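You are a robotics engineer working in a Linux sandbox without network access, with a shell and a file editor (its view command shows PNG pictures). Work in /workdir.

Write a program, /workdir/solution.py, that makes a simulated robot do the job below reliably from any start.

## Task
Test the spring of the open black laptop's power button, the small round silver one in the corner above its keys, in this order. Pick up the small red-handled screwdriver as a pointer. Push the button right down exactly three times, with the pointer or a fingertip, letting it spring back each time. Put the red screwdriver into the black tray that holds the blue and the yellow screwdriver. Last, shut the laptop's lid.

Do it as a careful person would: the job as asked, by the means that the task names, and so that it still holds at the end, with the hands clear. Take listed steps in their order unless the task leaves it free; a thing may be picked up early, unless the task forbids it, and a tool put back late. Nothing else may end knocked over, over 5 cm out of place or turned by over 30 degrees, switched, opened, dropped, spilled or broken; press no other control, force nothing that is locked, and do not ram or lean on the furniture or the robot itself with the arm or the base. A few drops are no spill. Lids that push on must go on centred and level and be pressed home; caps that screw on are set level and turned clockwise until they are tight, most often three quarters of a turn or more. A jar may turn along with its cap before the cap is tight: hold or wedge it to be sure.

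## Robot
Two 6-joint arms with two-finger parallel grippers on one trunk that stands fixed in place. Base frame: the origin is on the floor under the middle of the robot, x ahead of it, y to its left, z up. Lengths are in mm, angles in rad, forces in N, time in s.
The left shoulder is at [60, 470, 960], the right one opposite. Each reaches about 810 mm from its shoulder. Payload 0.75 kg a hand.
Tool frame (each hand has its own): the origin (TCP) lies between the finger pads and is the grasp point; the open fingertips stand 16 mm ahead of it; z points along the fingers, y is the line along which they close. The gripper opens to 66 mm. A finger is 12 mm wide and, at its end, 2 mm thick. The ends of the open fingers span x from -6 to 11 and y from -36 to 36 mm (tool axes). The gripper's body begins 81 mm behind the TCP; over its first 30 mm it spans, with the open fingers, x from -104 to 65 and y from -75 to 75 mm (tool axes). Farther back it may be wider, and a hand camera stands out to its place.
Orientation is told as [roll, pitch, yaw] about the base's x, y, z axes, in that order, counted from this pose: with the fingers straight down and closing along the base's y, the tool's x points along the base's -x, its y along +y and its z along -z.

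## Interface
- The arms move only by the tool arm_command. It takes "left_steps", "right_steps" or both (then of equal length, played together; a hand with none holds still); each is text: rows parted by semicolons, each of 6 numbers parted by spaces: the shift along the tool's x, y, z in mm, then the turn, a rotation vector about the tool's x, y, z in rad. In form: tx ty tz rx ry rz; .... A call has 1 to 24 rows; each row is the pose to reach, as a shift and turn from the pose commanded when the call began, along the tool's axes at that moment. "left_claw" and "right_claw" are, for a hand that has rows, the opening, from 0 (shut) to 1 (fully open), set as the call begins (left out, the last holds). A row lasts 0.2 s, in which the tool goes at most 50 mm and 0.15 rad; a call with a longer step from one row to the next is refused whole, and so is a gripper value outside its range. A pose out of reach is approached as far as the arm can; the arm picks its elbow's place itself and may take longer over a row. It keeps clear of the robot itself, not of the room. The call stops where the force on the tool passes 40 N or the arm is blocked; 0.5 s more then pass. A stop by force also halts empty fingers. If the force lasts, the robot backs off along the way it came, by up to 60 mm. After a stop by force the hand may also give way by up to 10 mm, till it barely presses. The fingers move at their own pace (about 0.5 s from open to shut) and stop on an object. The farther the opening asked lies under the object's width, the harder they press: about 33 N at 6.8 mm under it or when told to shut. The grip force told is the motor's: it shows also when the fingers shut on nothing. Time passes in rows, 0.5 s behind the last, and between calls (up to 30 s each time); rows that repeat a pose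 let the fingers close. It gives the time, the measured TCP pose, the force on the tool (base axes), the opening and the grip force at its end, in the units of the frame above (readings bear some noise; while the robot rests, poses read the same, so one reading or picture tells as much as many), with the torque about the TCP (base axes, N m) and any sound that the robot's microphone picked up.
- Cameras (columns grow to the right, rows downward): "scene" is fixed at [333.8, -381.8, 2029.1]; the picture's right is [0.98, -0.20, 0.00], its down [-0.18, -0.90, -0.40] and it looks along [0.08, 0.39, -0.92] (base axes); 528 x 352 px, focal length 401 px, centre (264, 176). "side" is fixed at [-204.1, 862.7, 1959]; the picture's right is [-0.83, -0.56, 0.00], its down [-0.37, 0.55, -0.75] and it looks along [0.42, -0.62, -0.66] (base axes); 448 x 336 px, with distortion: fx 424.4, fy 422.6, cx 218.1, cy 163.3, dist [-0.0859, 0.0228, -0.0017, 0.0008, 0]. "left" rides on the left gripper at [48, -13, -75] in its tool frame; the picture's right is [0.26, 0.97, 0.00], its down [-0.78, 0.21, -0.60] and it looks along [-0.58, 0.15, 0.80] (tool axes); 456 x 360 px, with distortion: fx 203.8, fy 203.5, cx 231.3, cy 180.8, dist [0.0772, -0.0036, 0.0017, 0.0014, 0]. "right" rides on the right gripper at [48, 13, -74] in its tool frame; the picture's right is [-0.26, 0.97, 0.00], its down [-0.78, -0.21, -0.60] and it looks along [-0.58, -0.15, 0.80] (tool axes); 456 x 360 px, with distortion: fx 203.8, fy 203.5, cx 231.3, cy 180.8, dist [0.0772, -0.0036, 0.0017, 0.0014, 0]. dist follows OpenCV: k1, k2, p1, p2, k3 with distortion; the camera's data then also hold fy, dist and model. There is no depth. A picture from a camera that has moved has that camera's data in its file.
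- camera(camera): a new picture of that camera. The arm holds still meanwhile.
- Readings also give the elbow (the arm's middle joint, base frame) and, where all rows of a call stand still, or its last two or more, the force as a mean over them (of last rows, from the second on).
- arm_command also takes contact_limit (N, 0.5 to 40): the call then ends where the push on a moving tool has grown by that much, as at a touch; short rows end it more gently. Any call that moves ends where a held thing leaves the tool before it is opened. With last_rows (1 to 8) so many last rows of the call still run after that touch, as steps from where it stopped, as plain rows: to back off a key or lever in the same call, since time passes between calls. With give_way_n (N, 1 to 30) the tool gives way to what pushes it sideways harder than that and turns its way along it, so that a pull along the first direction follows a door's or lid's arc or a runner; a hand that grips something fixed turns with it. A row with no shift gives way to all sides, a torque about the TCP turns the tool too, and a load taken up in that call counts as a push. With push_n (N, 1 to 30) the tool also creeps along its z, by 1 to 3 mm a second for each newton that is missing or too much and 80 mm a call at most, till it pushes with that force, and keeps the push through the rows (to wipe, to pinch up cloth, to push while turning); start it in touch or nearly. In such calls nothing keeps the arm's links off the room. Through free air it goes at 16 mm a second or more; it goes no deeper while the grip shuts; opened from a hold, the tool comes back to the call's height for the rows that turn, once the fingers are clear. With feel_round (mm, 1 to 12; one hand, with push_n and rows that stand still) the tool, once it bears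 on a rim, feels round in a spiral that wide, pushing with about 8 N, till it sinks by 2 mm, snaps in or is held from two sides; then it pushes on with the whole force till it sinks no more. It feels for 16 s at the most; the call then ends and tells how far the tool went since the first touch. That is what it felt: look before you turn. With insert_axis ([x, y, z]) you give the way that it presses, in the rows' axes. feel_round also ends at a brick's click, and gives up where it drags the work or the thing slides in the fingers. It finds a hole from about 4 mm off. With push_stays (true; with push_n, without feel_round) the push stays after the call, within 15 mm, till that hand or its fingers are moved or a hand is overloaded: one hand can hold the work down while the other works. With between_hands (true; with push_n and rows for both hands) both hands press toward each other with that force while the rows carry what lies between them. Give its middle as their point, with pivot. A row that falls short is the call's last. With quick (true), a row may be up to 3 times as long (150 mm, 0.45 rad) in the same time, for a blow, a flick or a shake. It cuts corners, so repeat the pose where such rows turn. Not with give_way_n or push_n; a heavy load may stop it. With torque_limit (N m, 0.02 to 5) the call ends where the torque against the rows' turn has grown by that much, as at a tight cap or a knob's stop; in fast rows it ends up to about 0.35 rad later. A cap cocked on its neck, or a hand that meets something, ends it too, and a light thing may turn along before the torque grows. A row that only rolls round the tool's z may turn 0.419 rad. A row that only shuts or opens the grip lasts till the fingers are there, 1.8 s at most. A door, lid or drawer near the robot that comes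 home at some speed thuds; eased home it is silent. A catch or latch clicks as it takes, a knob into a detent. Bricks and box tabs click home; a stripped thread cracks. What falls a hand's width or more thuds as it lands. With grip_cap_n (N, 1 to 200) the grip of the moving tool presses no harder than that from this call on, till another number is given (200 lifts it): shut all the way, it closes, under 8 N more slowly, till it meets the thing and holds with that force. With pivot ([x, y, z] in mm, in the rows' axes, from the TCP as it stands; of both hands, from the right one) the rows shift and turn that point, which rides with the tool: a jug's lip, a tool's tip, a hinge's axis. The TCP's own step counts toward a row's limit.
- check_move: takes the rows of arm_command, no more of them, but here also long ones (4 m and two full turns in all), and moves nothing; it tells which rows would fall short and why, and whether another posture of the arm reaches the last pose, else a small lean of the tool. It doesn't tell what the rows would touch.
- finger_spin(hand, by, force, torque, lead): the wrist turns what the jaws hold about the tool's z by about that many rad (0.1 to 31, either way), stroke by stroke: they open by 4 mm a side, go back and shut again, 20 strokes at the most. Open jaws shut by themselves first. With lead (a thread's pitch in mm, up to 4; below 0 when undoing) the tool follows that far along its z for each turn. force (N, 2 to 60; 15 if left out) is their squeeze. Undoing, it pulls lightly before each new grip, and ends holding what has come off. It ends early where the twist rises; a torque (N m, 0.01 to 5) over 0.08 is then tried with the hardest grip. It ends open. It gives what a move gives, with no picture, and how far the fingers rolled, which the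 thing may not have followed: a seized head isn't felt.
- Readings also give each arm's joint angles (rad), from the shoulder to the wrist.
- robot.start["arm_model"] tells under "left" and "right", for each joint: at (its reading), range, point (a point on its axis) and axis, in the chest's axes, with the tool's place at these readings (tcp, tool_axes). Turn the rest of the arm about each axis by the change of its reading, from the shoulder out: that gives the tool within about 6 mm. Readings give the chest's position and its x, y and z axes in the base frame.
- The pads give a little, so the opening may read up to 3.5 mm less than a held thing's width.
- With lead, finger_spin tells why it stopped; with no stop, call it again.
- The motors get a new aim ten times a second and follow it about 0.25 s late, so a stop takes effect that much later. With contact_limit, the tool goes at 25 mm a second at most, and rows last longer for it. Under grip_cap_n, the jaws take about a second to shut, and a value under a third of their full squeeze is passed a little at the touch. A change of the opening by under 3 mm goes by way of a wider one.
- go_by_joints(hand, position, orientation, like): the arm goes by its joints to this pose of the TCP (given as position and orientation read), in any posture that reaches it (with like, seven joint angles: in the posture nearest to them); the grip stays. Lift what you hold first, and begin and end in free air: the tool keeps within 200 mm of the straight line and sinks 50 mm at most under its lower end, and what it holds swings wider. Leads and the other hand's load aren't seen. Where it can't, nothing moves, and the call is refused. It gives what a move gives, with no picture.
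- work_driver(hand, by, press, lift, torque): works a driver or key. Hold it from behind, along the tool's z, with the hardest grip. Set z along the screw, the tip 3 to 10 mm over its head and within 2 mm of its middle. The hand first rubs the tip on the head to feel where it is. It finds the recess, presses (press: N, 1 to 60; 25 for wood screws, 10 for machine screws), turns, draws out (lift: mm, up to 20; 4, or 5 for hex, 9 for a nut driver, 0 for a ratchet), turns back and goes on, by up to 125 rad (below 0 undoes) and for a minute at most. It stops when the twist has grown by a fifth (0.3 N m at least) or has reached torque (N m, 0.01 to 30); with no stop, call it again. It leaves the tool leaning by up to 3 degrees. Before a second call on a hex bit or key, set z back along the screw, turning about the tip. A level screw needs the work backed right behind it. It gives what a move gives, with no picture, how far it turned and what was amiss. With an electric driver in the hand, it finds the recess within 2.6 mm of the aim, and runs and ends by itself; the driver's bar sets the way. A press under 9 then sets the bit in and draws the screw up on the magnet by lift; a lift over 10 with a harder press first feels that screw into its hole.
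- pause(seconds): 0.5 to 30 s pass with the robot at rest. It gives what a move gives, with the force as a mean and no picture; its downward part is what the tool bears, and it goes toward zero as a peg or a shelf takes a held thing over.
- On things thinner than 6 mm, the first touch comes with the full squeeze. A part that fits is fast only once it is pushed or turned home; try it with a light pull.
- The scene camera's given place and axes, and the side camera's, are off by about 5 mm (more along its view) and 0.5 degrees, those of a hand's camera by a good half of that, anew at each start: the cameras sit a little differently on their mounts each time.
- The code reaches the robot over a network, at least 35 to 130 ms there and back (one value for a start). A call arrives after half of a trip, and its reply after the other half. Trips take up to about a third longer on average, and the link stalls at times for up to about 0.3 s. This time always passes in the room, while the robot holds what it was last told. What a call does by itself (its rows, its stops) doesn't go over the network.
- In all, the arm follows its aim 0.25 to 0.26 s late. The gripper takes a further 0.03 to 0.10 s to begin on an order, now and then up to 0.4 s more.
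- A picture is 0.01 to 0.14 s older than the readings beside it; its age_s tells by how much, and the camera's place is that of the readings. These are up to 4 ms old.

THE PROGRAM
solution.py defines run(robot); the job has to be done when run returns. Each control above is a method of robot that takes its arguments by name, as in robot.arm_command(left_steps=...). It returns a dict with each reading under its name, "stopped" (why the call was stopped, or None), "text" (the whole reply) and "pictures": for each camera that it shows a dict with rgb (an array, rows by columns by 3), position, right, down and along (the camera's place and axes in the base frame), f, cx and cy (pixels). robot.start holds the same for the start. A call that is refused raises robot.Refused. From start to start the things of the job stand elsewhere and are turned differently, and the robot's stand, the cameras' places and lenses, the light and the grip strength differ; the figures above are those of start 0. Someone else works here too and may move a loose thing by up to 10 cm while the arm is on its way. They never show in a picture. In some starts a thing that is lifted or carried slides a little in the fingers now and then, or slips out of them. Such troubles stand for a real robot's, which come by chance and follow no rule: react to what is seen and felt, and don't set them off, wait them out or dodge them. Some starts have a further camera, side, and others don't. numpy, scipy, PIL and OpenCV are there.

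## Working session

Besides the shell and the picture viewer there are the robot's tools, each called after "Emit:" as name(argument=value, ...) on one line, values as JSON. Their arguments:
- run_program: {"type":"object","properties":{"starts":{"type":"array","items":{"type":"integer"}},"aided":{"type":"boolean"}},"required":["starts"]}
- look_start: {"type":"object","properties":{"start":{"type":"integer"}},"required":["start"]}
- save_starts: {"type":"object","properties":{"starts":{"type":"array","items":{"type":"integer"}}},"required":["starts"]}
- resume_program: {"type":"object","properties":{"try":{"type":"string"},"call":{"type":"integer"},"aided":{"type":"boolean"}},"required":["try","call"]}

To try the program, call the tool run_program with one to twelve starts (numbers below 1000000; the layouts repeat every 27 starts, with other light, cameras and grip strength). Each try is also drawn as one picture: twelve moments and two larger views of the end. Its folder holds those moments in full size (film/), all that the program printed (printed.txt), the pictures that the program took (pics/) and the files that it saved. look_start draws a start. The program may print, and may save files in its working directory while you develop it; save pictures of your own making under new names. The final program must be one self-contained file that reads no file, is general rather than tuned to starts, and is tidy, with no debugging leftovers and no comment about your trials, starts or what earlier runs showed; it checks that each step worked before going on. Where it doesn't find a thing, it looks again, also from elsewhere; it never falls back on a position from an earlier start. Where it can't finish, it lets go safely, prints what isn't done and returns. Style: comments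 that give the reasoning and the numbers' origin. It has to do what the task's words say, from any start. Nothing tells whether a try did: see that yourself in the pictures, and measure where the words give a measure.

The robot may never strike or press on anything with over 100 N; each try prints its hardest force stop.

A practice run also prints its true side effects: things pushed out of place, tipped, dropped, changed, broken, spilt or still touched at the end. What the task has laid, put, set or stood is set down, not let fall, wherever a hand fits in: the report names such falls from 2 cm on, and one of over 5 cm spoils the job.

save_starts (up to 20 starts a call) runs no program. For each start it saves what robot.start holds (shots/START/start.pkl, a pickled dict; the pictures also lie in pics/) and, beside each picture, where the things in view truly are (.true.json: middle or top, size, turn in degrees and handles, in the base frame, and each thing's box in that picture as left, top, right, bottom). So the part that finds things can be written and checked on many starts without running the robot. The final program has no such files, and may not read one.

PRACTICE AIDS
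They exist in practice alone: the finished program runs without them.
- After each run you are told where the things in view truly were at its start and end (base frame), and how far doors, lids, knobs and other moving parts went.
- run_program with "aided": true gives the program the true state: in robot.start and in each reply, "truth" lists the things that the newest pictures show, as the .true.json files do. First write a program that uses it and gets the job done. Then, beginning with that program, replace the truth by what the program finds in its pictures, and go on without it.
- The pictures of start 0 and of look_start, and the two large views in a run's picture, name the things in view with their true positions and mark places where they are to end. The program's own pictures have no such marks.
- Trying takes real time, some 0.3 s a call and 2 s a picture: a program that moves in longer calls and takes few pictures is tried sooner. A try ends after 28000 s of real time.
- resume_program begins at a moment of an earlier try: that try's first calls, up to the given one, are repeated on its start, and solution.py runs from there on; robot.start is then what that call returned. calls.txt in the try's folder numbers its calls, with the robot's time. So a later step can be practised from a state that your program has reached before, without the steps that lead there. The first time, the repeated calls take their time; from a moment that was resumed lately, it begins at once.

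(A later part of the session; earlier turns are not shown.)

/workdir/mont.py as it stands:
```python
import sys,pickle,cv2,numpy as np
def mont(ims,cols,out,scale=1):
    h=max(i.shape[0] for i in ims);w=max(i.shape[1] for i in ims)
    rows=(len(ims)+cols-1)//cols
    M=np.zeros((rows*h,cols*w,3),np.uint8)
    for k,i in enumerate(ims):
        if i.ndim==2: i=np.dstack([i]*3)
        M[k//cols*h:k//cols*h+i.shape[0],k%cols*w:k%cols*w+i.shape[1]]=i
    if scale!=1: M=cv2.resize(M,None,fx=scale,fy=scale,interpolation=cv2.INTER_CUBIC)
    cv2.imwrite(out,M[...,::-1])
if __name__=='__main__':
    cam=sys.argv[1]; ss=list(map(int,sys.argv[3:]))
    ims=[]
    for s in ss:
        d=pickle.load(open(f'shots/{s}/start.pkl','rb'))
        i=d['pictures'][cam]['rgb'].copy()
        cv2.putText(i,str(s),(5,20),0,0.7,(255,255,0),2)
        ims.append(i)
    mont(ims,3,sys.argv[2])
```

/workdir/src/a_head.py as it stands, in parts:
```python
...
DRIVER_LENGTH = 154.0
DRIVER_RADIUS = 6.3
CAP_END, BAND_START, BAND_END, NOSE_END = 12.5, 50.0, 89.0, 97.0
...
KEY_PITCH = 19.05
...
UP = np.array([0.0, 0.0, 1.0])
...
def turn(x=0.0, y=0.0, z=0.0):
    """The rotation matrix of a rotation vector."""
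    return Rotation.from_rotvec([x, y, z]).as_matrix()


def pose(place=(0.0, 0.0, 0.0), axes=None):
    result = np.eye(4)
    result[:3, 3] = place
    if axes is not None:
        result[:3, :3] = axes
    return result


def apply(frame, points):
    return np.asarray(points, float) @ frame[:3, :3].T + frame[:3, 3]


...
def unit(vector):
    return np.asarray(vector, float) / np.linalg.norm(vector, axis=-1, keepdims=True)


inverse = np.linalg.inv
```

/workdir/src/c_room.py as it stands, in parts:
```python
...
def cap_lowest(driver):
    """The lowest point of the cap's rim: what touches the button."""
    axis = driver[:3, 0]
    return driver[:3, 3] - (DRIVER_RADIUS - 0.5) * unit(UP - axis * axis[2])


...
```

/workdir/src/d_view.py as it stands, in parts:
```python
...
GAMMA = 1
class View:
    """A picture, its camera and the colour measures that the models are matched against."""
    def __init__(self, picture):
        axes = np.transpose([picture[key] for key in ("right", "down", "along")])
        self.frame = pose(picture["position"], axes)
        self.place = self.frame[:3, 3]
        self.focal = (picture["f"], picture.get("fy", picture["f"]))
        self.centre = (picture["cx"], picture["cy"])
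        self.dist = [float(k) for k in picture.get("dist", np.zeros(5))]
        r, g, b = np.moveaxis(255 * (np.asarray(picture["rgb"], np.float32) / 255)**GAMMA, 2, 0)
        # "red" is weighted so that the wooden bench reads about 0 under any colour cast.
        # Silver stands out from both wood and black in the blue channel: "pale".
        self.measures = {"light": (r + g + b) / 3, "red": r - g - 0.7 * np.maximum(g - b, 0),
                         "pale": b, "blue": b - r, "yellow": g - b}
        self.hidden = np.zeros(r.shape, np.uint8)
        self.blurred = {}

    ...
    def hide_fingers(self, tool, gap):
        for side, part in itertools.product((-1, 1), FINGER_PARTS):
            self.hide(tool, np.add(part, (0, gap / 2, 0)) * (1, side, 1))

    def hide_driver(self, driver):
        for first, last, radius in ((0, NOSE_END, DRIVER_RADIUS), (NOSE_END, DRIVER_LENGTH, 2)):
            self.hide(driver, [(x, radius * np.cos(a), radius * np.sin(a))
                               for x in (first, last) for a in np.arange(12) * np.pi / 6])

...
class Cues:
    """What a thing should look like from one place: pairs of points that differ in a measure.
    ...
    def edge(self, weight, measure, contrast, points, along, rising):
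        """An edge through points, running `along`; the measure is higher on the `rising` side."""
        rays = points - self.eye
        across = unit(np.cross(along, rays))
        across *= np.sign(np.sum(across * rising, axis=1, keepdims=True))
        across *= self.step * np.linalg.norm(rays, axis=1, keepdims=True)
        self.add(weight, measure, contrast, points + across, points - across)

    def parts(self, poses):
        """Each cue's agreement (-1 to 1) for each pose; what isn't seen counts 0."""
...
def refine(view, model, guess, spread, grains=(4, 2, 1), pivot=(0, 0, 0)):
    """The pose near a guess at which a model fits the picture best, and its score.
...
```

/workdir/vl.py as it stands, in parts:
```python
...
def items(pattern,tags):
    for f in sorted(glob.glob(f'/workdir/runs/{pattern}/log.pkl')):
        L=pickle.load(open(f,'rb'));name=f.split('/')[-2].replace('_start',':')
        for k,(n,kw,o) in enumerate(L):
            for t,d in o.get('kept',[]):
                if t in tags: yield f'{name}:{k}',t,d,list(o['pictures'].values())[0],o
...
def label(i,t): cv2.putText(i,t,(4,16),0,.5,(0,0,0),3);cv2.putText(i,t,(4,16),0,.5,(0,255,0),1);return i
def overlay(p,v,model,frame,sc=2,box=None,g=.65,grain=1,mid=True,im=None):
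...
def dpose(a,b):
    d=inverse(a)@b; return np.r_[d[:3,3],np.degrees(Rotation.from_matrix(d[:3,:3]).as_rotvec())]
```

View /workdir/v/a.png

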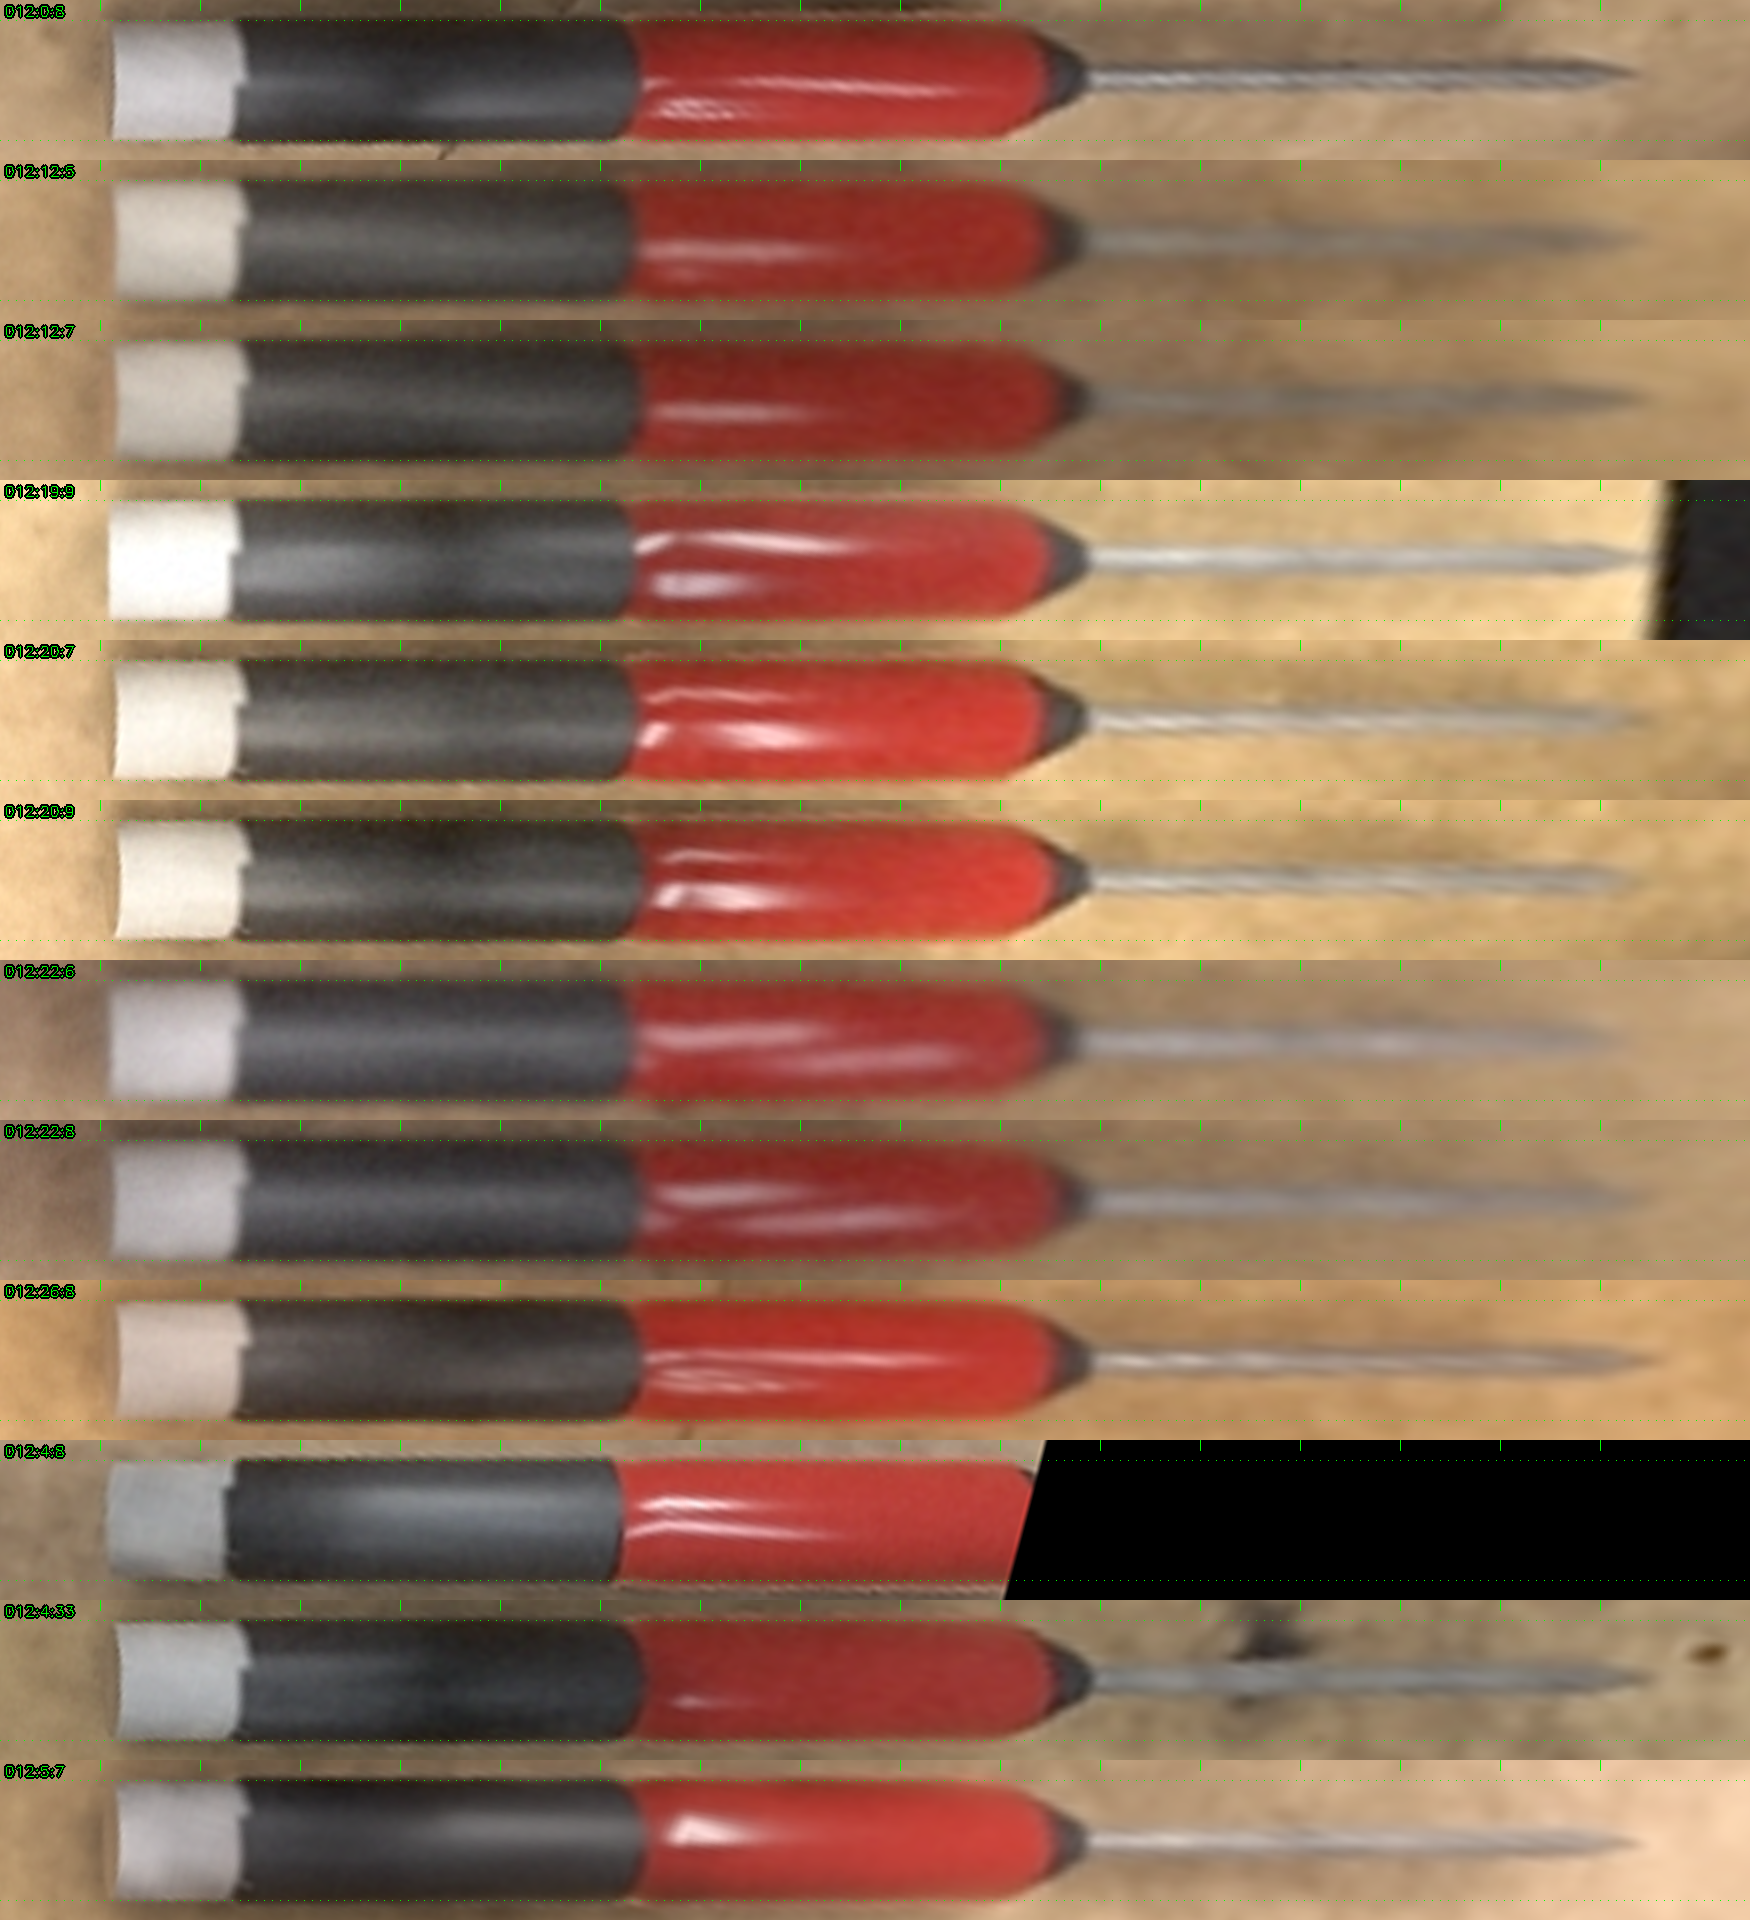

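```bash
cd /workdir && cat > t3.py <<'E'
from vl import *
from scipy.optimize import least_squares
from scipy.sparse import lil_matrix
import vl
names=['red','end','cap','black','a','b','c','start','shaft','zero','tip']
P0=dict(red=6.2,end=5.6,cap=6.0,black=6.0,a=12.5,b=50.,c=89.,start=6.2,shaft=1.4,zero=0.,tip=152.)
def geom(P,eye,bench):
    facing=unit(eye*(0,1,1));side=np.cross(X_AXIS,facing);out=[]
    def fl(a,b,r):
        o=np.repeat([side,-side],8,axis=0);s=np.tile(np.linspace(a,b,8),2);return np.outer(s,X_AXIS)+r*o,np.tile(X_AXIS,(16,1)),o
    def ring(s,r,sg):
        an=np.linspace(-.9,.9,7);o=np.outer(np.cos(an),facing)+np.outer(np.sin(an),side);return s*X_AXIS+r*o,np.cross(X_AXIS,o),np.tile(sg*X_AXIS,(7,1))
    p,t,o=fl(54,84,P['red']);out.append(('red','red',p,t,-o))
    out.append(('b','red')+ring(P['b'],P['red'],1));out.append(('c','red')+ring(P['c'],P['red'],-1));out.append(('a','light')+ring(P['a'],P['black'],-1))
    p,t,o=fl(2,11,P['cap']);out.append(('cap','pale',p,t,-o))
    if bench:
        p,t,o=fl(15.5,47,P['black']);out.append(('black','light',p,t,o))
        out.append(('zero','pale')+ring(P['zero'],P['cap'],1))
        p,t,o=fl(103,142,P['shaft']);out.append(('shaft','blue',p,t,-o))
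    return out
def proj(v,f,pts):
    l=apply(inverse(v.frame)@f,pts);x,y=l[:,0]/l[:,2],l[:,1]/l[:,2];s=x*x+y*y;k1,k2,p1,p2,k3=v.dist
    g=1+s*(k1+s*(k2+s*k3))+2*(p1*y+p2*x);return np.c_[v.focal[0]*(x*g+p2*s)+v.centre[0],v.focal[1]*(y*g+p1*s)+v.centre[1]]
obs=[]
for name,t,d,p,o in items('0[01][29]*',['driver','held','laptop','tray']):
    v=View(p);bench=t=='driver'
    if bench:
        v.hide_fingers(d['tool'],d['gap']);g=d['guess'];sg=6+.07*np.linalg.norm(g[:3,3]-v.place)
        f,s=refine(v,driver_model,g,(sg,sg,5,0.01,3.5,3.5),pivot=(50,0,0))
    else: f,s=refine(v,held_model,d['tool']@d['held'],(6,2,3,0.01,5,2),pivot=(35,0,0))
    if s<.45: print('skip',name,s);continue
    eye=apply(inverse(f),v.place);E=[]
    for key,m,pts,tan,rise in geom(P0,eye,bench):
        a=proj(v,f,pts);tt=unit(proj(v,f,pts+.01*tan)-a);n=np.c_[-tt[:,1],tt[:,0]]
        n*=np.sign(((proj(v,f,pts+.01*rise)-a)*n).sum(1))[:,None]
        im=np.where(v.hidden,np.nan,cv2.GaussianBlur(v.measures[m],(0,0),.7)).astype(np.float32)
        ts=np.arange(-3,3.01,.125);q=(a[:,None]+ts[:,None]*n[:,None]).astype(np.float32)
        val=cv2.remap(im,q[...,0],q[...,1],cv2.INTER_CUBIC,borderValue=np.nan);dv=np.nan_to_num(val[:,16:]-val[:,:-16]);k=dv.argmax(1)
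        ok=(k>0)&(k<dv.shape[1]-1)&(dv.max(1)>10)
        E.append((a+ts[8:-8][k][:,None]*n,n,ok))
    obs.append((name,t,v,f,eye,bench,E,d))
free=['red','cap','black','a','b','shaft']
def unpack(x):
    P=dict(P0);P.update(zip(free,x[:len(free)]));return P,x[len(free):].reshape(-1,5)
def fr(f,y): return f@pose(y[:3],turn(0,y[3]/100,y[4]/100))
def res1(P,y,ob):
    name,t,v,f,eye,bench,E,d=ob
    return [((proj(v,fr(f,y),g[2])-e[0])*e[1]).sum(1)*e[2] for g,e in zip(geom(P,eye,bench),E)]
def res(x):
    P,Y=unpack(x);return np.concatenate([np.concatenate(res1(P,y,ob)+[y*.01]) for y,ob in zip(Y,obs)])
x0=np.r_[[P0[k] for k in free],np.zeros(5*len(obs))]
S=lil_matrix((len(res(x0)),len(x0)));S[:,:len(free)]=1;i=0
for j,ob in enumerate(obs):
    n=sum(len(e[0]) for e in ob[6])+5;S[i:i+n,len(free)+5*j:len(free)+5*j+5]=1;i+=n
r=least_squares(res,x0,jac_sparsity=S,loss='cauchy',f_scale=.4,max_nfev=60,x_scale='jac')
P,Y=unpack(r.x);print({k:round(float(v),2) for k,v in P.items()},r.cost,r.nfev)
for y,ob in zip(Y,obs):
    name,t,v,f,eye,bench,E,d=ob;F=fr(f,y);R=res1(P,y,ob)
    print(name,t,dpose(d['guess'],F) if bench else np.r_[(inverse(d['tool'])@F)[:3,3],57*(inverse(d['tool'])@F)[1:3,0]],np.array([np.median(a[e[2]]) if e[2].any() else 9 for a,e in zip(R,E)]))
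E
time python t3.py
```

```text
skip 009:9:7 0.10075173542524378
skip 009:9:64 0.18655529018077585
{'red': 6.29, 'end': 5.6, 'cap': 5.9, 'black': 6.37, 'a': 12.19, 'b': 50.29, 'c': 89.0, 'start': 6.2, 'shaft': 1.68, 'zero': 0.0, 'tip': 152.0} 237.073502899695 60
009:9:5 driver [-2.82 -0.98 -2.21 -0.    0.89 -1.53] [-0.18  0.18  0.21 -0.25 -0.32 -0.07 -0.05  0.34]
009:9:9 driver [-3.8  -1.16 -1.75  0.    1.64 -0.87] [-0.09  0.23  0.12  0.5  -0.16 -0.03  0.21  0.38]
009:9:11 driver [-3.57  0.1  -1.11  0.    1.73 -1.09] [-0.17  0.33  0.16  0.4  -0.11  0.07  0.09  0.07]
009:9:13 driver [-3.29  0.17 -1.09  0.    1.76 -1.16] [-0.38  0.3   0.38  0.27  0.01  0.05  0.08 -0.08]
009:9:22 held [39.03  0.43 11.42 -0.8   1.56] [-0.04  0.14  0.15  0.13  0.07]
009:9:25 laptop [40.68  0.15  6.96 -0.93  2.77] [ 0.61  1.06 -0.02  0.12  0.08]
009:9:27 laptop [40.93 -0.24  7.97 -0.86  2.38] [ 0.69  0.77 -0.02  0.12  0.2 ]
009:9:29 laptop [40.68 -0.53  8.69 -0.74  2.13] [-0.05  0.71  0.1   0.13  0.25]
009:9:31 laptop [40.51 -0.5   8.77 -0.64  1.86] [0.1  0.63 0.12 0.07 0.15]
009:9:66 tray [36.87 -1.38 -8.39 -1.11 27.02] [-0.59  0.42  0.12  0.26  0.15]
009:9:68 tray [37.46 -2.46  6.05 -0.33 10.17] [ 0.29  0.18 -0.05  0.09  0.02]
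012:0:4 driver [-8.65 -6.29  2.62 -0.05  5.45  3.08] [-0.17 -0.16 -0.03 -0.4  -0.21 -0.22  0.06  0.27]
012:0:6 driver [-2.78 -4.16  4.71 -0.03  7.22  2.94] [-0.01  0.22  0.28  0.16 -0.31 -0.05 -0.01 -0.21]
012:0:8 driver [-1.34 -3.72  4.61 -0.03  7.06  3.06] [-0.3   0.26  0.1  -0.04 -0.25  0.07  9.   -0.47]
012:0:17 held [32.8   1.16 16.6  -0.21 -0.44] [-0.09 -0.48 -0.24 -0.29 -0.36]
012:0:20 laptop [35.36  2.41 11.92 -0.42  1.93] [0.22 0.31 0.12 0.15 0.18]
012:0:22 laptop [35.42  2.65 11.94 -0.33  1.92] [0.58 0.27 0.13 0.06 0.15]
012:0:24 laptop [35.3   2.55 12.02 -0.42  1.72] [0.51 0.32 0.17 0.04 0.24]
012:0:26 laptop [35.14  2.42 13.15 -0.49  1.28] [ 0.4   0.11 -0.04  0.02  0.14]
012:0:76 tray [34.18  0.86 16.33  0.52  0.14] [ 0.03 -0.44 -0.11 -0.31 -0.35]
012:0:78 tray [35.19  1.66 14.11  0.04  1.16] [ 0.13 -0.11 -0.07 -0.12  0.11]
012:0:80 tray [34.92  1.35 10.16  0.2   7.86] [ 0.1   0.02 -0.07 -0.22  0.22]
012:12:3 driver [ 1.18 -3.18 -2.43 -0.    0.57 -1.26] [-0.25  0.05  0.07 -0.25 -0.4  -0.12 -0.06  0.4 ]
012:12:5 driver [ 1.32 -0.87 -0.8   0.    1.23 -1.28] [-0.38  0.13  0.13 -0.84 -0.28 -0.08 -0.07  0.09]
012:12:7 driver [ 1.08 -0.42 -0.52  0.    1.01 -1.32] [-0.32  0.08  0.08 -0.74 -0.24 -0.05 -0.5  -0.03]
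012:12:17 held [31.8  -0.48 12.16  0.52 -0.01] [-0.27 -0.38 -0.03 -1.37 -0.18]
012:12:22 laptop [33.49  1.96  6.78 -0.1   1.66] [ 0.42  0.13 -0.03  0.14  0.06]
012:12:24 laptop [33.67  2.09  6.75 -0.26  1.61] [ 0.49  0.   -0.08  0.09  0.06]
012:12:26 laptop [33.79  2.18  7.34 -0.31  1.38] [ 0.25 -0.02 -0.03  0.21  0.12]
012:12:28 laptop [32.69  1.69  8.82 -0.04  0.64] [ 0.   -0.12 -0.07 -0.04 -0.05]
012:12:56 tray [32.82  1.15 10.75  0.28  0.19] [-0.02 -0.35 -0.26 -0.13 -0.16]
012:12:58 tray [32.69  0.99 11.18  0.22  0.01] [ 0.04 -0.4  -0.1   0.02 -0.22]
012:12:60 tray [33.41  1.43  9.9  -0.03  0.67] [ 0.02 -0.15 -0.05  0.01 -0.02]
012:19:5 driver [-3.27  6.73  4.52  0.02  0.36  2.58] [-0.05 -0.04  0.06 -0.36 -0.06 -0.12 -0.06  0.16]
012:19:7 driver [-3.21  1.63  6.97  0.    0.96  3.17] [-0.1   0.08  0.05  0.13 -0.03 -0.04 -1.35 -0.12]
012:19:9 driver [-3.5   0.24  7.29  0.    0.74  3.32] [-0.31 -0.08  0.09  0.07 -0.01  0.16  9.   -0.21]
012:19:18 held [40.46  0.22  7.14  0.96 -3.9 ] [ 0.15  0.12  0.07 -1.98  0.17]
012:19:21 laptop [43.18  0.15  3.59  0.08 -2.86] [ 0.43  0.16 -0.03  1.02  0.15]
012:19:23 laptop [43.03  0.59  3.46  0.01 -3.05] [0.45 0.11 0.   1.07 0.14]
012:19:25 laptop [43.29  0.37  3.95  0.04 -3.06] [ 0.26 -0.03 -0.1   1.18  0.11]
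012:19:27 laptop [42.15  0.02  5.18  0.12 -3.62] [ 0.27  0.1   0.04 -0.35  0.32]
012:19:74 tray [41.07 -1.05  3.99 -0.09  1.13] [ 0.16  0.16 -0.02 -0.81  0.16]
012:19:76 tray [41.95 -1.05  4.17  0.09  0.5 ] [ 0.21 -0.22 -0.23  0.    0.  ]
012:19:78 tray [40.55 -1.17  5.3   0.14  0.35] [ 0.02  0.2   0.03 -0.91  0.19]
012:20:5 driver [-2.53  1.18  1.35  0.01  2.37 -1.73] [-0.17 -0.   -0.02 -0.72 -0.31 -0.16 -0.02  0.26]
012:20:7 driver [-2.65  1.84  2.05  0.    1.77 -1.76] [-0.32 -0.06  0.07  0.1  -0.19  0.1   9.   -0.07]
012:20:9 driver [-2.48  2.33  1.61  0.    1.45 -1.73] [-0.22 -0.06  0.08  0.2  -0.03  0.17  9.   -0.19]
012:20:19 held [38.18  1.76  7.91 -1.24  1.86] [-0.13 -0.1  -0.04 -1.12  0.08]
012:20:22 laptop [39.16  1.84  6.84 -1.28  2.33] [ 0.27 -0.02 -0.06  0.03  0.03]
012:20:24 laptop [39.43  1.86  6.69 -1.09  2.26] [ 0.2  -0.04 -0.22  0.09  0.04]
012:20:26 laptop [39.21  1.65  7.29 -0.99  1.89] [ 0.07 -0.29 -0.2  -0.05  0.02]
012:20:28 laptop [37.87  1.07  8.99 -0.76  1.58] [ 0.06  0.04 -0.01 -2.23  0.03]
012:20:60 tray [36.37  1.36  8.19 -0.18  1.6 ] [-0.1  -0.34 -0.19 -0.1  -0.04]
012:20:62 tray [36.73  1.22  7.84 -0.21  1.61] [-0.1  -0.34 -0.1  -0.07 -0.01]
012:20:64 tray [35.42  0.87  9.5  -0.17  1.45] [ 0.02  0.02 -0.07 -2.03 -0.01]
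012:22:4 driver [-2.07 -1.89 -0.9  -0.01  0.02 -2.4 ] [-0.37  0.1   0.12  0.16 -0.27 -0.12  0.08  0.58]
012:22:6 driver [-1.77 -0.59 -0.03 -0.   -0.06 -2.45] [-0.38  0.1   0.08 -0.46 -0.13 -0.1  -0.07  0.17]
012:22:8 driver [-2.03 -0.19  1.14 -0.    0.62 -2.53] [-0.49  0.12  0.09 -0.81 -0.17 -0.07 -0.01  0.03]
012:22:17 held [36.01 -1.44 10.59  0.08 -0.36] [-0.32 -0.08 -0.06 -1.08 -0.14]
012:22:22 laptop [37.69 -0.06  5.91 -0.56  1.54] [0.33 0.26 0.09 0.1  0.08]
012:22:24 laptop [37.1   0.    6.86 -0.34  1.27] [0.46 0.21 0.01 0.26 0.1 ]
012:22:26 laptop [36.9   0.04  6.81 -0.27  1.18] [-0.21  0.11 -0.04  0.06  0.19]
012:22:28 laptop [36.44 -0.06  7.83 -0.28  0.76] [-0.25  0.11  0.01  0.05  0.38]
012:22:48 tray [36.37 -0.03  8.27  0.27  0.67] [ 0.24 -0.06 -0.22  0.14 -0.  ]
012:22:50 tray [36.43 -0.17  8.82  0.13  0.34] [ 0.05  0.11 -0.03  0.21  0.06]
012:22:52 tray [36.25 -0.18  9.37  0.15  0.14] [ 0.09 -0.18 -0.09  0.06 -0.02]
012:26:4 driver [ 3.12  7.66 -3.55 -0.04 -0.16 -6.2 ] [-0.22  0.06  0.06 -0.41 -0.29 -0.11 -0.1   0.25]
012:26:6 driver [ 0.49  6.   -0.29 -0.02  0.64 -6.34] [-0.2  -0.02  0.07  0.03 -0.38  0.05 -1.65  0.01]
012:26:8 driver [ 0.13  5.35 -0.55 -0.01  0.38 -6.46] [-0.16 -0.1   0.05  0.06 -0.36  0.06  9.   -0.14]
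012:4:4 driver [-0.22 -1.6   0.04 -0.01  1.97  1.38] [-0.14  0.17  0.07 -0.75 -0.27 -0.1  -0.22  9.  ]
012:4:6 driver [-0.74 -1.04  0.87  0.    2.97  1.8 ] [-0.13  0.06  0.33 -0.03 -0.33  0.04 -1.42  9.  ]
012:4:8 driver [-0.7  -0.72  0.86 -0.    2.82  1.78] [-0.01  0.09  0.74  0.05 -0.24  0.15  9.    9.  ]
012:4:29 driver [ 1.03 -1.65  0.47 -0.01  2.21  0.57] [-0.09  0.08  0.03 -0.82 -0.2  -0.15 -0.06  0.24]
012:4:31 driver [ 0.36 -0.48  2.18 -0.    2.2   1.4 ] [-0.27 -0.06 -0.01  0.03 -0.22  0.01  9.   -0.1 ]
012:4:33 driver [ 0.39 -0.28  1.99  0.    2.05  1.4 ] [-0.11 -0.25  0.04 -0.05 -0.21  0.13  9.   -0.18]
012:4:41 held [30.51  0.39  9.6   0.62  0.61] [-0.09 -0.3  -0.1  -0.11  0.02]
012:4:45 laptop [31.52 -0.55  8.49  0.04  0.97] [ 0.23 -0.22 -0.2   0.04  0.  ]
012:4:47 laptop [31.8  -0.61  8.49  0.08  1.02] [ 0.54 -0.04 -0.13  0.19 -0.02]
012:4:49 laptop [31.55 -0.5   8.94  0.12  0.97] [ 0.   -0.24 -0.15 -0.   -0.02]
012:4:51 laptop [31.32 -0.74  9.43  0.09  0.66] [-0.12 -0.19 -0.05 -0.07 -0.09]
012:4:74 tray [30.94  0.45  5.96 -0.07  4.69] [-0.35 -0.07 -0.05 -0.09  0.29]
012:4:76 tray [29.94  0.53  7.62 -0.12  6.25] [-0.06 -0.25 -0.12 -0.13 -0.01]
012:4:78 tray [29.72  0.44  7.94 -0.15  6.01] [-0.05 -0.4  -0.14 -0.06 -0.02]
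012:5:3 driver [-2.82  2.21  4.24  0.    1.4  -1.18] [-0.27  0.09  0.07 -0.46 -0.19 -0.16 -0.07  0.2 ]
012:5:5 driver [-3.04  0.93  5.43 -0.    1.52 -1.4 ] [-0.31  0.01  0.09 -0.13 -0.21 -0.04 -1.42 -0.06]
012:5:7 driver [-3.11  0.97  5.39  0.    1.29 -1.48] [-0.35 -0.33 -0.01 -0.31 -0.32  0.   -0.32 -0.22]
012:5:15 held [35.72 -0.68  9.7   0.93  0.06] [-0.08 -0.38 -0.19 -0.15 -0.05]
012:5:18 laptop [37.41  1.22  5.59 -0.18  3.15] [ 0.36 -0.06 -0.11 -0.01  0.03]
012:5:20 laptop [37.34  1.36  6.17 -0.14  3.04] [ 0.36 -0.04 -0.07  0.05  0.09]
012:5:22 laptop [37.34  1.53  6.39 -0.12  3.02] [ 0.04 -0.17 -0.01  0.02  0.09]
012:5:24 laptop [37.15  1.34  6.91 -0.08  2.77] [-0.02 -0.13 -0.1  -0.    0.06]
012:5:46 tray [38.38 -0.07  6.45  0.13  5.46] [ 0.05 -0.45 -0.19  0.01  0.05]
012:5:48 tray [37.83 -0.28  5.93  0.02  7.28] [ 0.05 -0.38 -0.15 -0.08  0.01]
012:5:50 tray [38.07 -0.37  6.7   0.2   7.04] [-0.09 -0.37 -0.1  -0.    0.1 ]
real	0m45.957s
user	0m44.786s
sys	0m1.283s
```

```bash
cd /workdir && python - <<'E'
s=open('src/d_view.py').read()
a=s.index("        r, g, b = np.moveaxis(255"); b=s.index("        self.hidden = np.zeros")
s=s[:a]+'''        rgb = 255 * (np.asarray(picture["rgb"], np.float32) / 255)**GAMMA
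        r, g, b = np.moveaxis(rgb, 2, 0)
        # "red" is weighted so that the wooden bench reads about 0 under any colour cast.
        # "pale" is high for silver and white, and low for wood, colours and black.
        self.measures = {"light": (r + g + b) / 3, "red": r - g - 0.7 * np.maximum(g - b, 0),
                         "pale": 1.5 * rgb.min(axis=2) - 0.5 * rgb.max(axis=2),
                         "blue": b - r, "yellow": g - b}
'''+s[b:]
open('src/d_view.py','w').write(s)
E
cat > src/d2_models.py <<'E'


# ----------------------------------------------------------------------------
# What the things look like
# ----------------------------------------------------------------------------
X_AXIS, Y_AXIS = np.eye(3)[:2]
CAP_RADIUS, SHAFT_RADIUS = 5.9, 1.6
P = dict(tip=152., a=12.2, b=50.3, c=89., wt=1, wa=1)

def driver_model(cues, on_bench=True):
    facing = unit(cues.eye * (0, 1, 1))
    side = np.cross(X_AXIS, facing)

    def flanks(first, last, radius, sign=1):
        outward = np.repeat([side, -side], 8, axis=0)
        stations = np.tile(np.linspace(first, last, 8), 2)
        return np.outer(stations, X_AXIS) + radius * outward, X_AXIS, -sign * outward

    def ring(station, radius, sign=1):
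        angles = np.linspace(-0.9, 0.9, 7)
        outward = np.outer(np.cos(angles), facing) + np.outer(np.sin(angles), side)
        return station * X_AXIS + radius * outward, np.cross(X_AXIS, outward), sign * X_AXIS

    cues.edge(3, "red", 25, *flanks(BAND_START + 3, BAND_END - 5, DRIVER_RADIUS))
    cues.edge(1, "red", 25, *ring(P['b'], DRIVER_RADIUS))
    cues.edge(1, "red", 25, *ring(P['c'], DRIVER_RADIUS, -1))
    cues.edge(P['wa'], "light", 30, *ring(P['a'], DRIVER_RADIUS, -1))
    cues.edge(1 if on_bench else 3, "pale", 20, *flanks(2, CAP_END - 1, CAP_RADIUS))
    if on_bench:
        cues.edge(2, "light", 30, *flanks(CAP_END + 3, BAND_START - 3, DRIVER_RADIUS, -1))
    else:
        cues.edge(1, "pale", 20, *flanks(NOSE_END + 6, DRIVER_LENGTH - 10, SHAFT_RADIUS))
        cues.edge(P['wt'], "pale", 20, *ring(P['tip'], 0.3, -1))


def held_model(cues):
    driver_model(cues, on_bench=False)
E
cat > t1.py <<'E'
from vl import *
import vl
D=list(items('012*',['held','laptop','tray']))
for G,upd in ((1,{}),(1.5,{}),(1.5,dict(tip=153.5)),(1.5,dict(tip=153.5,wt=2,wa=.5))):
  vl.GAMMA=G;out={};P.update(upd)
  for name,t,d,p,o in D:
    v=View(p);g=d['tool']@d['held']
    f,s=refine(v,held_model,g,(6,2,3,0.01,5,2),pivot=(35,0,0))
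    h=inverse(d['tool'])@f
    out.setdefault(name.split(':')[1],[]).append((h[2,3],h[2,0]*57,h[0,3],s))
  print(G,upd,np.mean([y[3] for x in out.values() for y in x]))
  for k,x in out.items(): x=np.array(x);print(k,x[:,0].round(1),x[:,1].round(1),x[:,2].round(1))
E
python t1.py
```

```text
1 {} 0.582726136140235
0 [14.5 12.3 12.7 12.7 13.1 15.6 13.9  9.7] [ 0.3  1.   0.9  0.7  0.7 -0.2  0.6  7.4] [33.7 35.5 35.5 35.4 35.4 35.  35.6 35.4]
12 [11.   7.6  7.9  8.7  8.8 10.3 10.5 10.1] [-0.1  0.6  0.6  0.2  0.2  0.4  0.1  0.2] [32.5 33.3 33.3 33.3 32.6 32.8 32.8 33.2]
19 [8.2 5.7 5.5 5.8 6.2 5.3 4.1 5.6] [-4.9 -4.4 -4.3 -4.3 -4.6 -0.1  0.9 -0.2] [40.5 42.3 42.2 42.5 42.  41.  41.6 40.8]
20 [7.6 7.7 7.6 7.7 8.7 8.5 8.4 9.4] [1.7 1.8 1.8 1.7 1.1 1.4 1.1 0.9] [38.4 38.5 38.7 38.8 38.6 36.1 36.3 35.9]
22 [9.5 6.9 7.3 7.6 8.  7.3 9.  9.1] [0.1 0.6 0.5 0.4 0.3 1.4 0.2 0. ] [36.5 37.4 37.  36.5 36.3 36.4 36.1 36.1]
4 [ 9.5  9.4  9.2 10.1  9.7  7.1  7.2  7.6] [0.5 0.3 0.4 0.1 0.3 3.8 6.3 5.9] [30.3 30.9 31.3 30.9 31.1 30.  29.9 29.6]
5 [10.   6.8  7.1  7.5  8.  10.9  6.8  7.4] [-0.   2.4  2.4  2.3  2.2  3.7  6.9  6.6] [35.5 36.9 36.8 36.9 36.7 36.6 37.3 37.6]
1.5 {} 0.5366558567076535
0 [14.  12.2 12.6 12.6 13.4 14.6 13.8  9.9] [0.5 1.1 1.  0.8 0.7 0.3 0.7 7.4] [33.9 35.7 35.6 35.4 35.3 35.3 35.6 35.4]
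12 [10.4  7.6  7.9  8.3  8.8 10.  10.4 10.1] [0.1 0.7 0.6 0.4 0.3 0.5 0.2 0.3] [32.9 33.3 33.3 33.5 32.6 32.9 32.8 33.2]
19 [7.6 5.6 5.3 6.  6.4 5.  4.3 5.5] [-4.6 -4.3 -4.1 -4.4 -4.6 -0.   0.7 -0.2] [40.7 42.4 42.4 42.5 42.  41.1 41.5 40.9]
20 [7.1 6.4 7.  7.7 8.2 8.2 8.4 9.1] [1.8 2.1 2.  1.7 1.3 1.5 1.1 1. ] [38.6 39.6 39.2 38.8 38.9 36.1 36.4 36. ]
22 [9.2 7.2 7.6 7.6 8.1 7.3 8.6 8.8] [0.1 0.6 0.4 0.5 0.3 1.4 0.4 0.2] [36.7 37.3 36.9 36.5 36.3 36.5 36.3 36.3]
4 [ 9.6  9.8  9.3 10.3  9.6  7.   7.2  7.5] [0.5 0.2 0.4 0.1 0.3 3.8 6.2 6. ] [30.3 30.8 31.3 30.8 31.2 30.1 29.9 29.7]
5 [ 9.9  7.   7.3  7.4  7.5 10.7  6.8  7.6] [0.  2.4 2.4 2.4 2.5 3.8 6.8 6.5] [35.5 36.9 36.9 37.  37.  36.8 37.3 37.6]
1.5 {'tip': 153.5} 0.5374943533452687
0 [13.4 11.9 12.1 12.3 12.9 14.2 13.1  9.4] [0.9 1.4 1.3 1.2 1.1 0.5 1.1 7.8] [34.1 35.8 35.8 35.5 35.4 35.5 35.9 35.5]
12 [10.1  7.3  7.6  7.9  8.6  9.6 10.2  9.7] [0.4 1.  1.  0.8 0.5 0.8 0.5 0.7] [33.  33.4 33.4 33.6 32.7 33.  32.9 33.3]
19 [7.1 5.3 5.1 5.5 6.  4.6 3.7 5. ] [-4.2 -4.  -3.9 -4.  -4.3  0.4  1.2  0.2] [40.9 42.5 42.4 42.7 42.  41.2 41.7 41. ]
20 [ 6.6  5.9  6.6  7.8  7.8 11.   7.9  9. ] [ 2.2  2.5  2.3  1.7  1.6 -0.6  1.5  1.2] [38.7 39.7 39.3 38.8 39.  35.3 36.5 36.1]
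22 [8.6 6.7 7.1 7.2 7.8 6.5 8.2 8.2] [0.5 0.9 0.8 0.8 0.6 1.9 0.7 0.7] [36.8 37.4 37.1 36.6 36.4 36.7 36.4 36.5]
4 [8.9 9.4 8.9 9.8 9.2 6.4 6.7 7.3] [0.9 0.5 0.7 0.5 0.7 4.3 6.6 6.3] [30.5 30.9 31.5 31.  31.3 30.3 30.  29.7]
5 [ 9.2  6.5  6.8  6.8  7.3 10.3  6.   7.1] [0.4 2.7 2.7 2.7 2.6 4.  7.3 6.9] [35.7 37.1 37.1 37.2 37.  36.8 37.6 37.7]
1.5 {'tip': 153.5, 'wt': 2, 'wa': 0.5} 0.5510587313860331
0 [13.7 11.9 12.2 12.4 13.1 14.3 13.5  9.5] [0.9 1.4 1.3 1.1 1.  0.5 1.1 7.8] [33.8 35.8 35.7 35.5 35.3 35.4 35.5 35.5]
12 [10.   7.7  7.7  8.1  8.6  9.5 10.   9.7] [0.4 0.7 0.8 0.6 0.4 0.8 0.6 0.7] [33.  33.3 33.4 33.6 32.7 33.  32.8 33.2]
19 [ 7.1  5.3  5.3  5.6  6.1  7.4 10.3  5. ] [-4.1 -4.  -3.9 -4.  -4.3 -1.7 -6.4  0.3] [40.8 42.5 42.3 42.6 41.9 40.5 40.  40.9]
20 [ 6.8  6.6  6.2  7.9  7.9 17.   7.9  9. ] [ 2.1  2.   2.4  1.6  1.6 -9.8  1.5  1.3] [38.6 39.7 39.6 38.7 39.  34.1 36.5 36. ]
22 [8.7 6.9 7.1 7.2 7.7 6.8 8.1 8.3] [0.5 0.8 0.8 0.8 0.7 1.8 0.8 0.6] [36.8 37.4 37.1 36.6 36.4 36.6 36.4 36.4]
4 [ 9.   9.2  8.9 10.   9.3  6.6 13.9  7.3] [ 0.9  0.5  0.7  0.4  0.6  4.2 -1.   6.3] [30.4 31.1 31.5 30.9 31.3 30.2 27.8 29.7]
5 [ 9.4  6.5  6.6  7.1  7.3 10.4  6.2  7.2] [0.4 2.7 2.8 2.7 2.7 4.2 7.3 6.9] [35.5 37.  37.1 37.1 37.  36.5 37.4 37.6]
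```

```bash
cd /workdir && cat >> src/d2_models.py <<'E'


def line(start, end, count=10):
    """Points along a straight edge, and its direction."""
    return np.linspace(start, end, count), np.subtract(end, start, dtype=float)


Q = dict(x0=-19.8, y0=34.0, z=1.2, top=2.0, r=7.0, bw=2)
def letters():
    return np.array([(Q['x0'] - KEY_PITCH * row, Q['y0'] + KEY_PITCH * (column - row / 4), Q['z'])
                    for row in range(4) for column in range(2 * (row == 3), 12)])


def keys_model(cues):
    LETTERS = letters()
    # A letter is about 5 mm wide; a sharp picture needs several probes on it.
    sharp = cues.step * np.linalg.norm(cues.eye) < 1.5
    marks = np.vstack([LETTERS + (x, y, 0) for x, y in ((-1.5, 0), (1.5, 0), (0, -1.2), (0, 1.2))]) if sharp else LETTERS
    for weight, axis in ((1, X_AXIS), (1, Y_AXIS)):
        cues.add(weight, "light", 20, np.vstack([marks, marks]),
                 np.vstack([marks + axis * KEY_PITCH / 2, marks - axis * KEY_PITCH / 2]))


def button_model(cues):
    keys_model(cues)
    angles = np.arange(24) * np.pi / 12
    outward = np.column_stack([np.cos(angles), np.sin(angles), 0 * angles])
    rim = Q['r'] * outward + np.outer(outward @ cues.eye < 0, Q['top'] * UP)
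    for measure, contrast in (("light", 10), ("yellow", 6)):
        cues.edge(Q['bw'] / 2, measure, contrast, rim, np.cross(UP, outward), -outward)
E
cat > t2.py <<'E'
from vl import *
ims=[];last=None
for name,t,d,p,o in items('012*',['laptop']):
    v=View(p);v.hide_fingers(d['tool'],d['gap']);t0=time.time()
    fh,s=refine(View(p),held_model,d['tool']@d['held'],(6,2,3,0.01,5,2),pivot=(35,0,0));v.hide_driver(fh)
    g=d['guess'];dist=np.linalg.norm(g[:3,3]-v.place);sg=4+.04*dist
    f,s=refine(v,button_model,g,(sg,sg,sg,3,3,3))
    print(name,'%.0f %.2f'%(dist,s),dpose(g,f),Cues(v,button_model,f,1).parts(f[None])[:,0],apply(inverse(f),cap_lowest(fh)),'%.1f'%(time.time()-t0))
    ims.append(label(overlay(p,v,button_model,f,1.5,(130,0,456,190),g=.55),name))
mont(ims,4,'v/a.png')
E
python t2.py
```

```text
012:0:20 208 0.52 [ -6.39   4.32 -21.78  -5.92  -4.38   2.91] [0.64 0.48 0.62 0.33] [ -47.23 -104.35   52.96] 0.4
012:0:22 154 0.47 [ -4.25   7.1  -16.41  -5.37  -4.85   2.89] [0.62 0.47 0.52 0.28] [-24.14 -59.69  36.81] 0.4
012:0:24 120 0.41 [ -4.2    5.41 -12.56  -5.04  -5.01   2.02] [0.62 0.46 0.35 0.21] [ -7.   -27.93  25.58] 0.4
012:0:26 100 0.40 [ -4.16   6.52 -10.7   -4.71  -5.28   2.01] [0.62 0.47 0.34 0.18] [  1.78 -11.76  17.55] 0.4
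012:12:22 201 0.47 [ 1.25 10.73  4.33  1.56  0.83  1.09] [0.62 0.2  0.62 0.38] [ -47.64 -104.92   40.38] 0.3
012:12:24 148 0.43 [ 2.72 12.66  2.55  1.76  0.53  1.39] [0.63 0.25 0.52 0.33] [-28.  -59.4  27.1] 0.3
012:12:26 113 0.37 [ 2.9  10.85  1.2   1.79  0.9   1.42] [0.62 0.23 0.35 0.26] [-14.07 -28.17  15.31] 0.4
012:12:28 94 0.38 [2.67 9.09 0.98 1.85 1.   1.43] [0.66 0.26 0.38 0.23] [-6.18 -9.5  10.91] 0.4
012:19:21 200 0.58 [ -9.1    2.71 -12.21  -2.68  -0.59   4.3 ] [0.69 0.56 0.68 0.4 ] [-47.3  -92.52  59.02] 0.3
012:19:23 151 0.55 [-7.73  2.93 -9.05 -2.45 -0.67  4.41] [0.68 0.56 0.59 0.38] [-23.29 -51.87  40.94] 0.4
012:19:25 118 0.50 [-6.74  3.44 -8.35 -2.28 -0.5   4.61] [0.66 0.53 0.5  0.3 ] [ -6.2  -27.56  28.07] 0.4
012:19:27 98 0.51 [-5.9   4.34 -7.45 -2.16 -0.2   4.85] [0.64 0.46 0.59 0.34] [  1.68 -12.62  16.91] 0.4
012:20:22 199 0.53 [ 3.13  5.66 -4.97  0.37  0.75 -0.03] [0.68 0.45 0.6  0.38] [-56.37 -97.83  44.16] 0.3
012:20:24 147 0.53 [ 2.27  5.29 -4.85  0.42  0.9   0.25] [0.68 0.47 0.59 0.4 ] [-31.82 -53.63  29.26] 0.5
012:20:26 111 0.47 [ 1.5   5.25 -5.38  0.56  1.34  0.19] [0.63 0.45 0.49 0.33] [-12.06 -23.81  21.49] 0.4
012:20:28 92 0.44 [ 2.25  6.99 -5.8   0.76  1.66  1.12] [0.47 0.36 0.61 0.35] [-3.86 -8.89 13.99] 0.4
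012:22:22 199 0.48 [ 2.97  4.81  1.93  2.1   1.51 -0.45] [0.62 0.33 0.68 0.31] [-52.28 -89.9   53.75] 0.3
012:22:24 148 0.46 [ 3.46  5.91  0.52  2.27  1.84 -0.09] [0.64 0.36 0.57 0.29] [-29.32 -50.28  34.63] 0.4
012:22:26 115 0.45 [ 3.31  5.8  -0.39  2.43  2.14 -0.08] [0.63 0.37 0.54 0.25] [-13.54 -23.94  21.12] 0.4
012:22:28 95 0.38 [ 3.49  6.08 -0.83  2.49  2.24  0.26] [0.45 0.31 0.52 0.22] [-4.19 -8.51 13.08] 0.4
012:4:45 202 0.50 [ 2.31  7.49 -1.48 -0.85 -0.62  1.91] [0.63 0.49 0.62 0.27] [-60.92 -89.56  50.58] 0.3
012:4:47 149 0.46 [ 3.17  7.06 -2.09 -0.75 -0.18  2.2 ] [0.63 0.5  0.46 0.24] [-33.64 -48.87  32.62] 0.4
012:4:49 115 0.43 [ 3.42  6.91 -2.25 -0.82 -0.14  2.19] [0.63 0.48 0.43 0.18] [-13.61 -23.3   20.74] 0.4
012:4:51 95 0.39 [ 2.61  3.64 -0.6  -1.05 -0.17  2.01] [0.63 0.45 0.32 0.15] [-4.39 -4.38 10.98] 0.4
012:5:18 204 0.49 [ 1.84 -0.04  2.24  1.35  1.03  0.06] [0.66 0.53 0.48 0.25] [-61.19 -86.74  48.45] 0.3
012:5:20 153 0.48 [2.01 1.15 0.76 1.57 1.51 0.34] [0.67 0.53 0.42 0.26] [-33.95 -48.85  31.09] 0.4
012:5:22 119 0.44 [1.22 0.03 0.95 1.57 1.42 0.09] [0.67 0.5  0.39 0.2 ] [-15.98 -22.14  16.77] 0.4
012:5:24 99 0.42 [1.59 0.84 0.45 1.65 1.79 0.61] [0.6  0.45 0.43 0.22] [-5.71 -7.55  9.33] 0.4
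```

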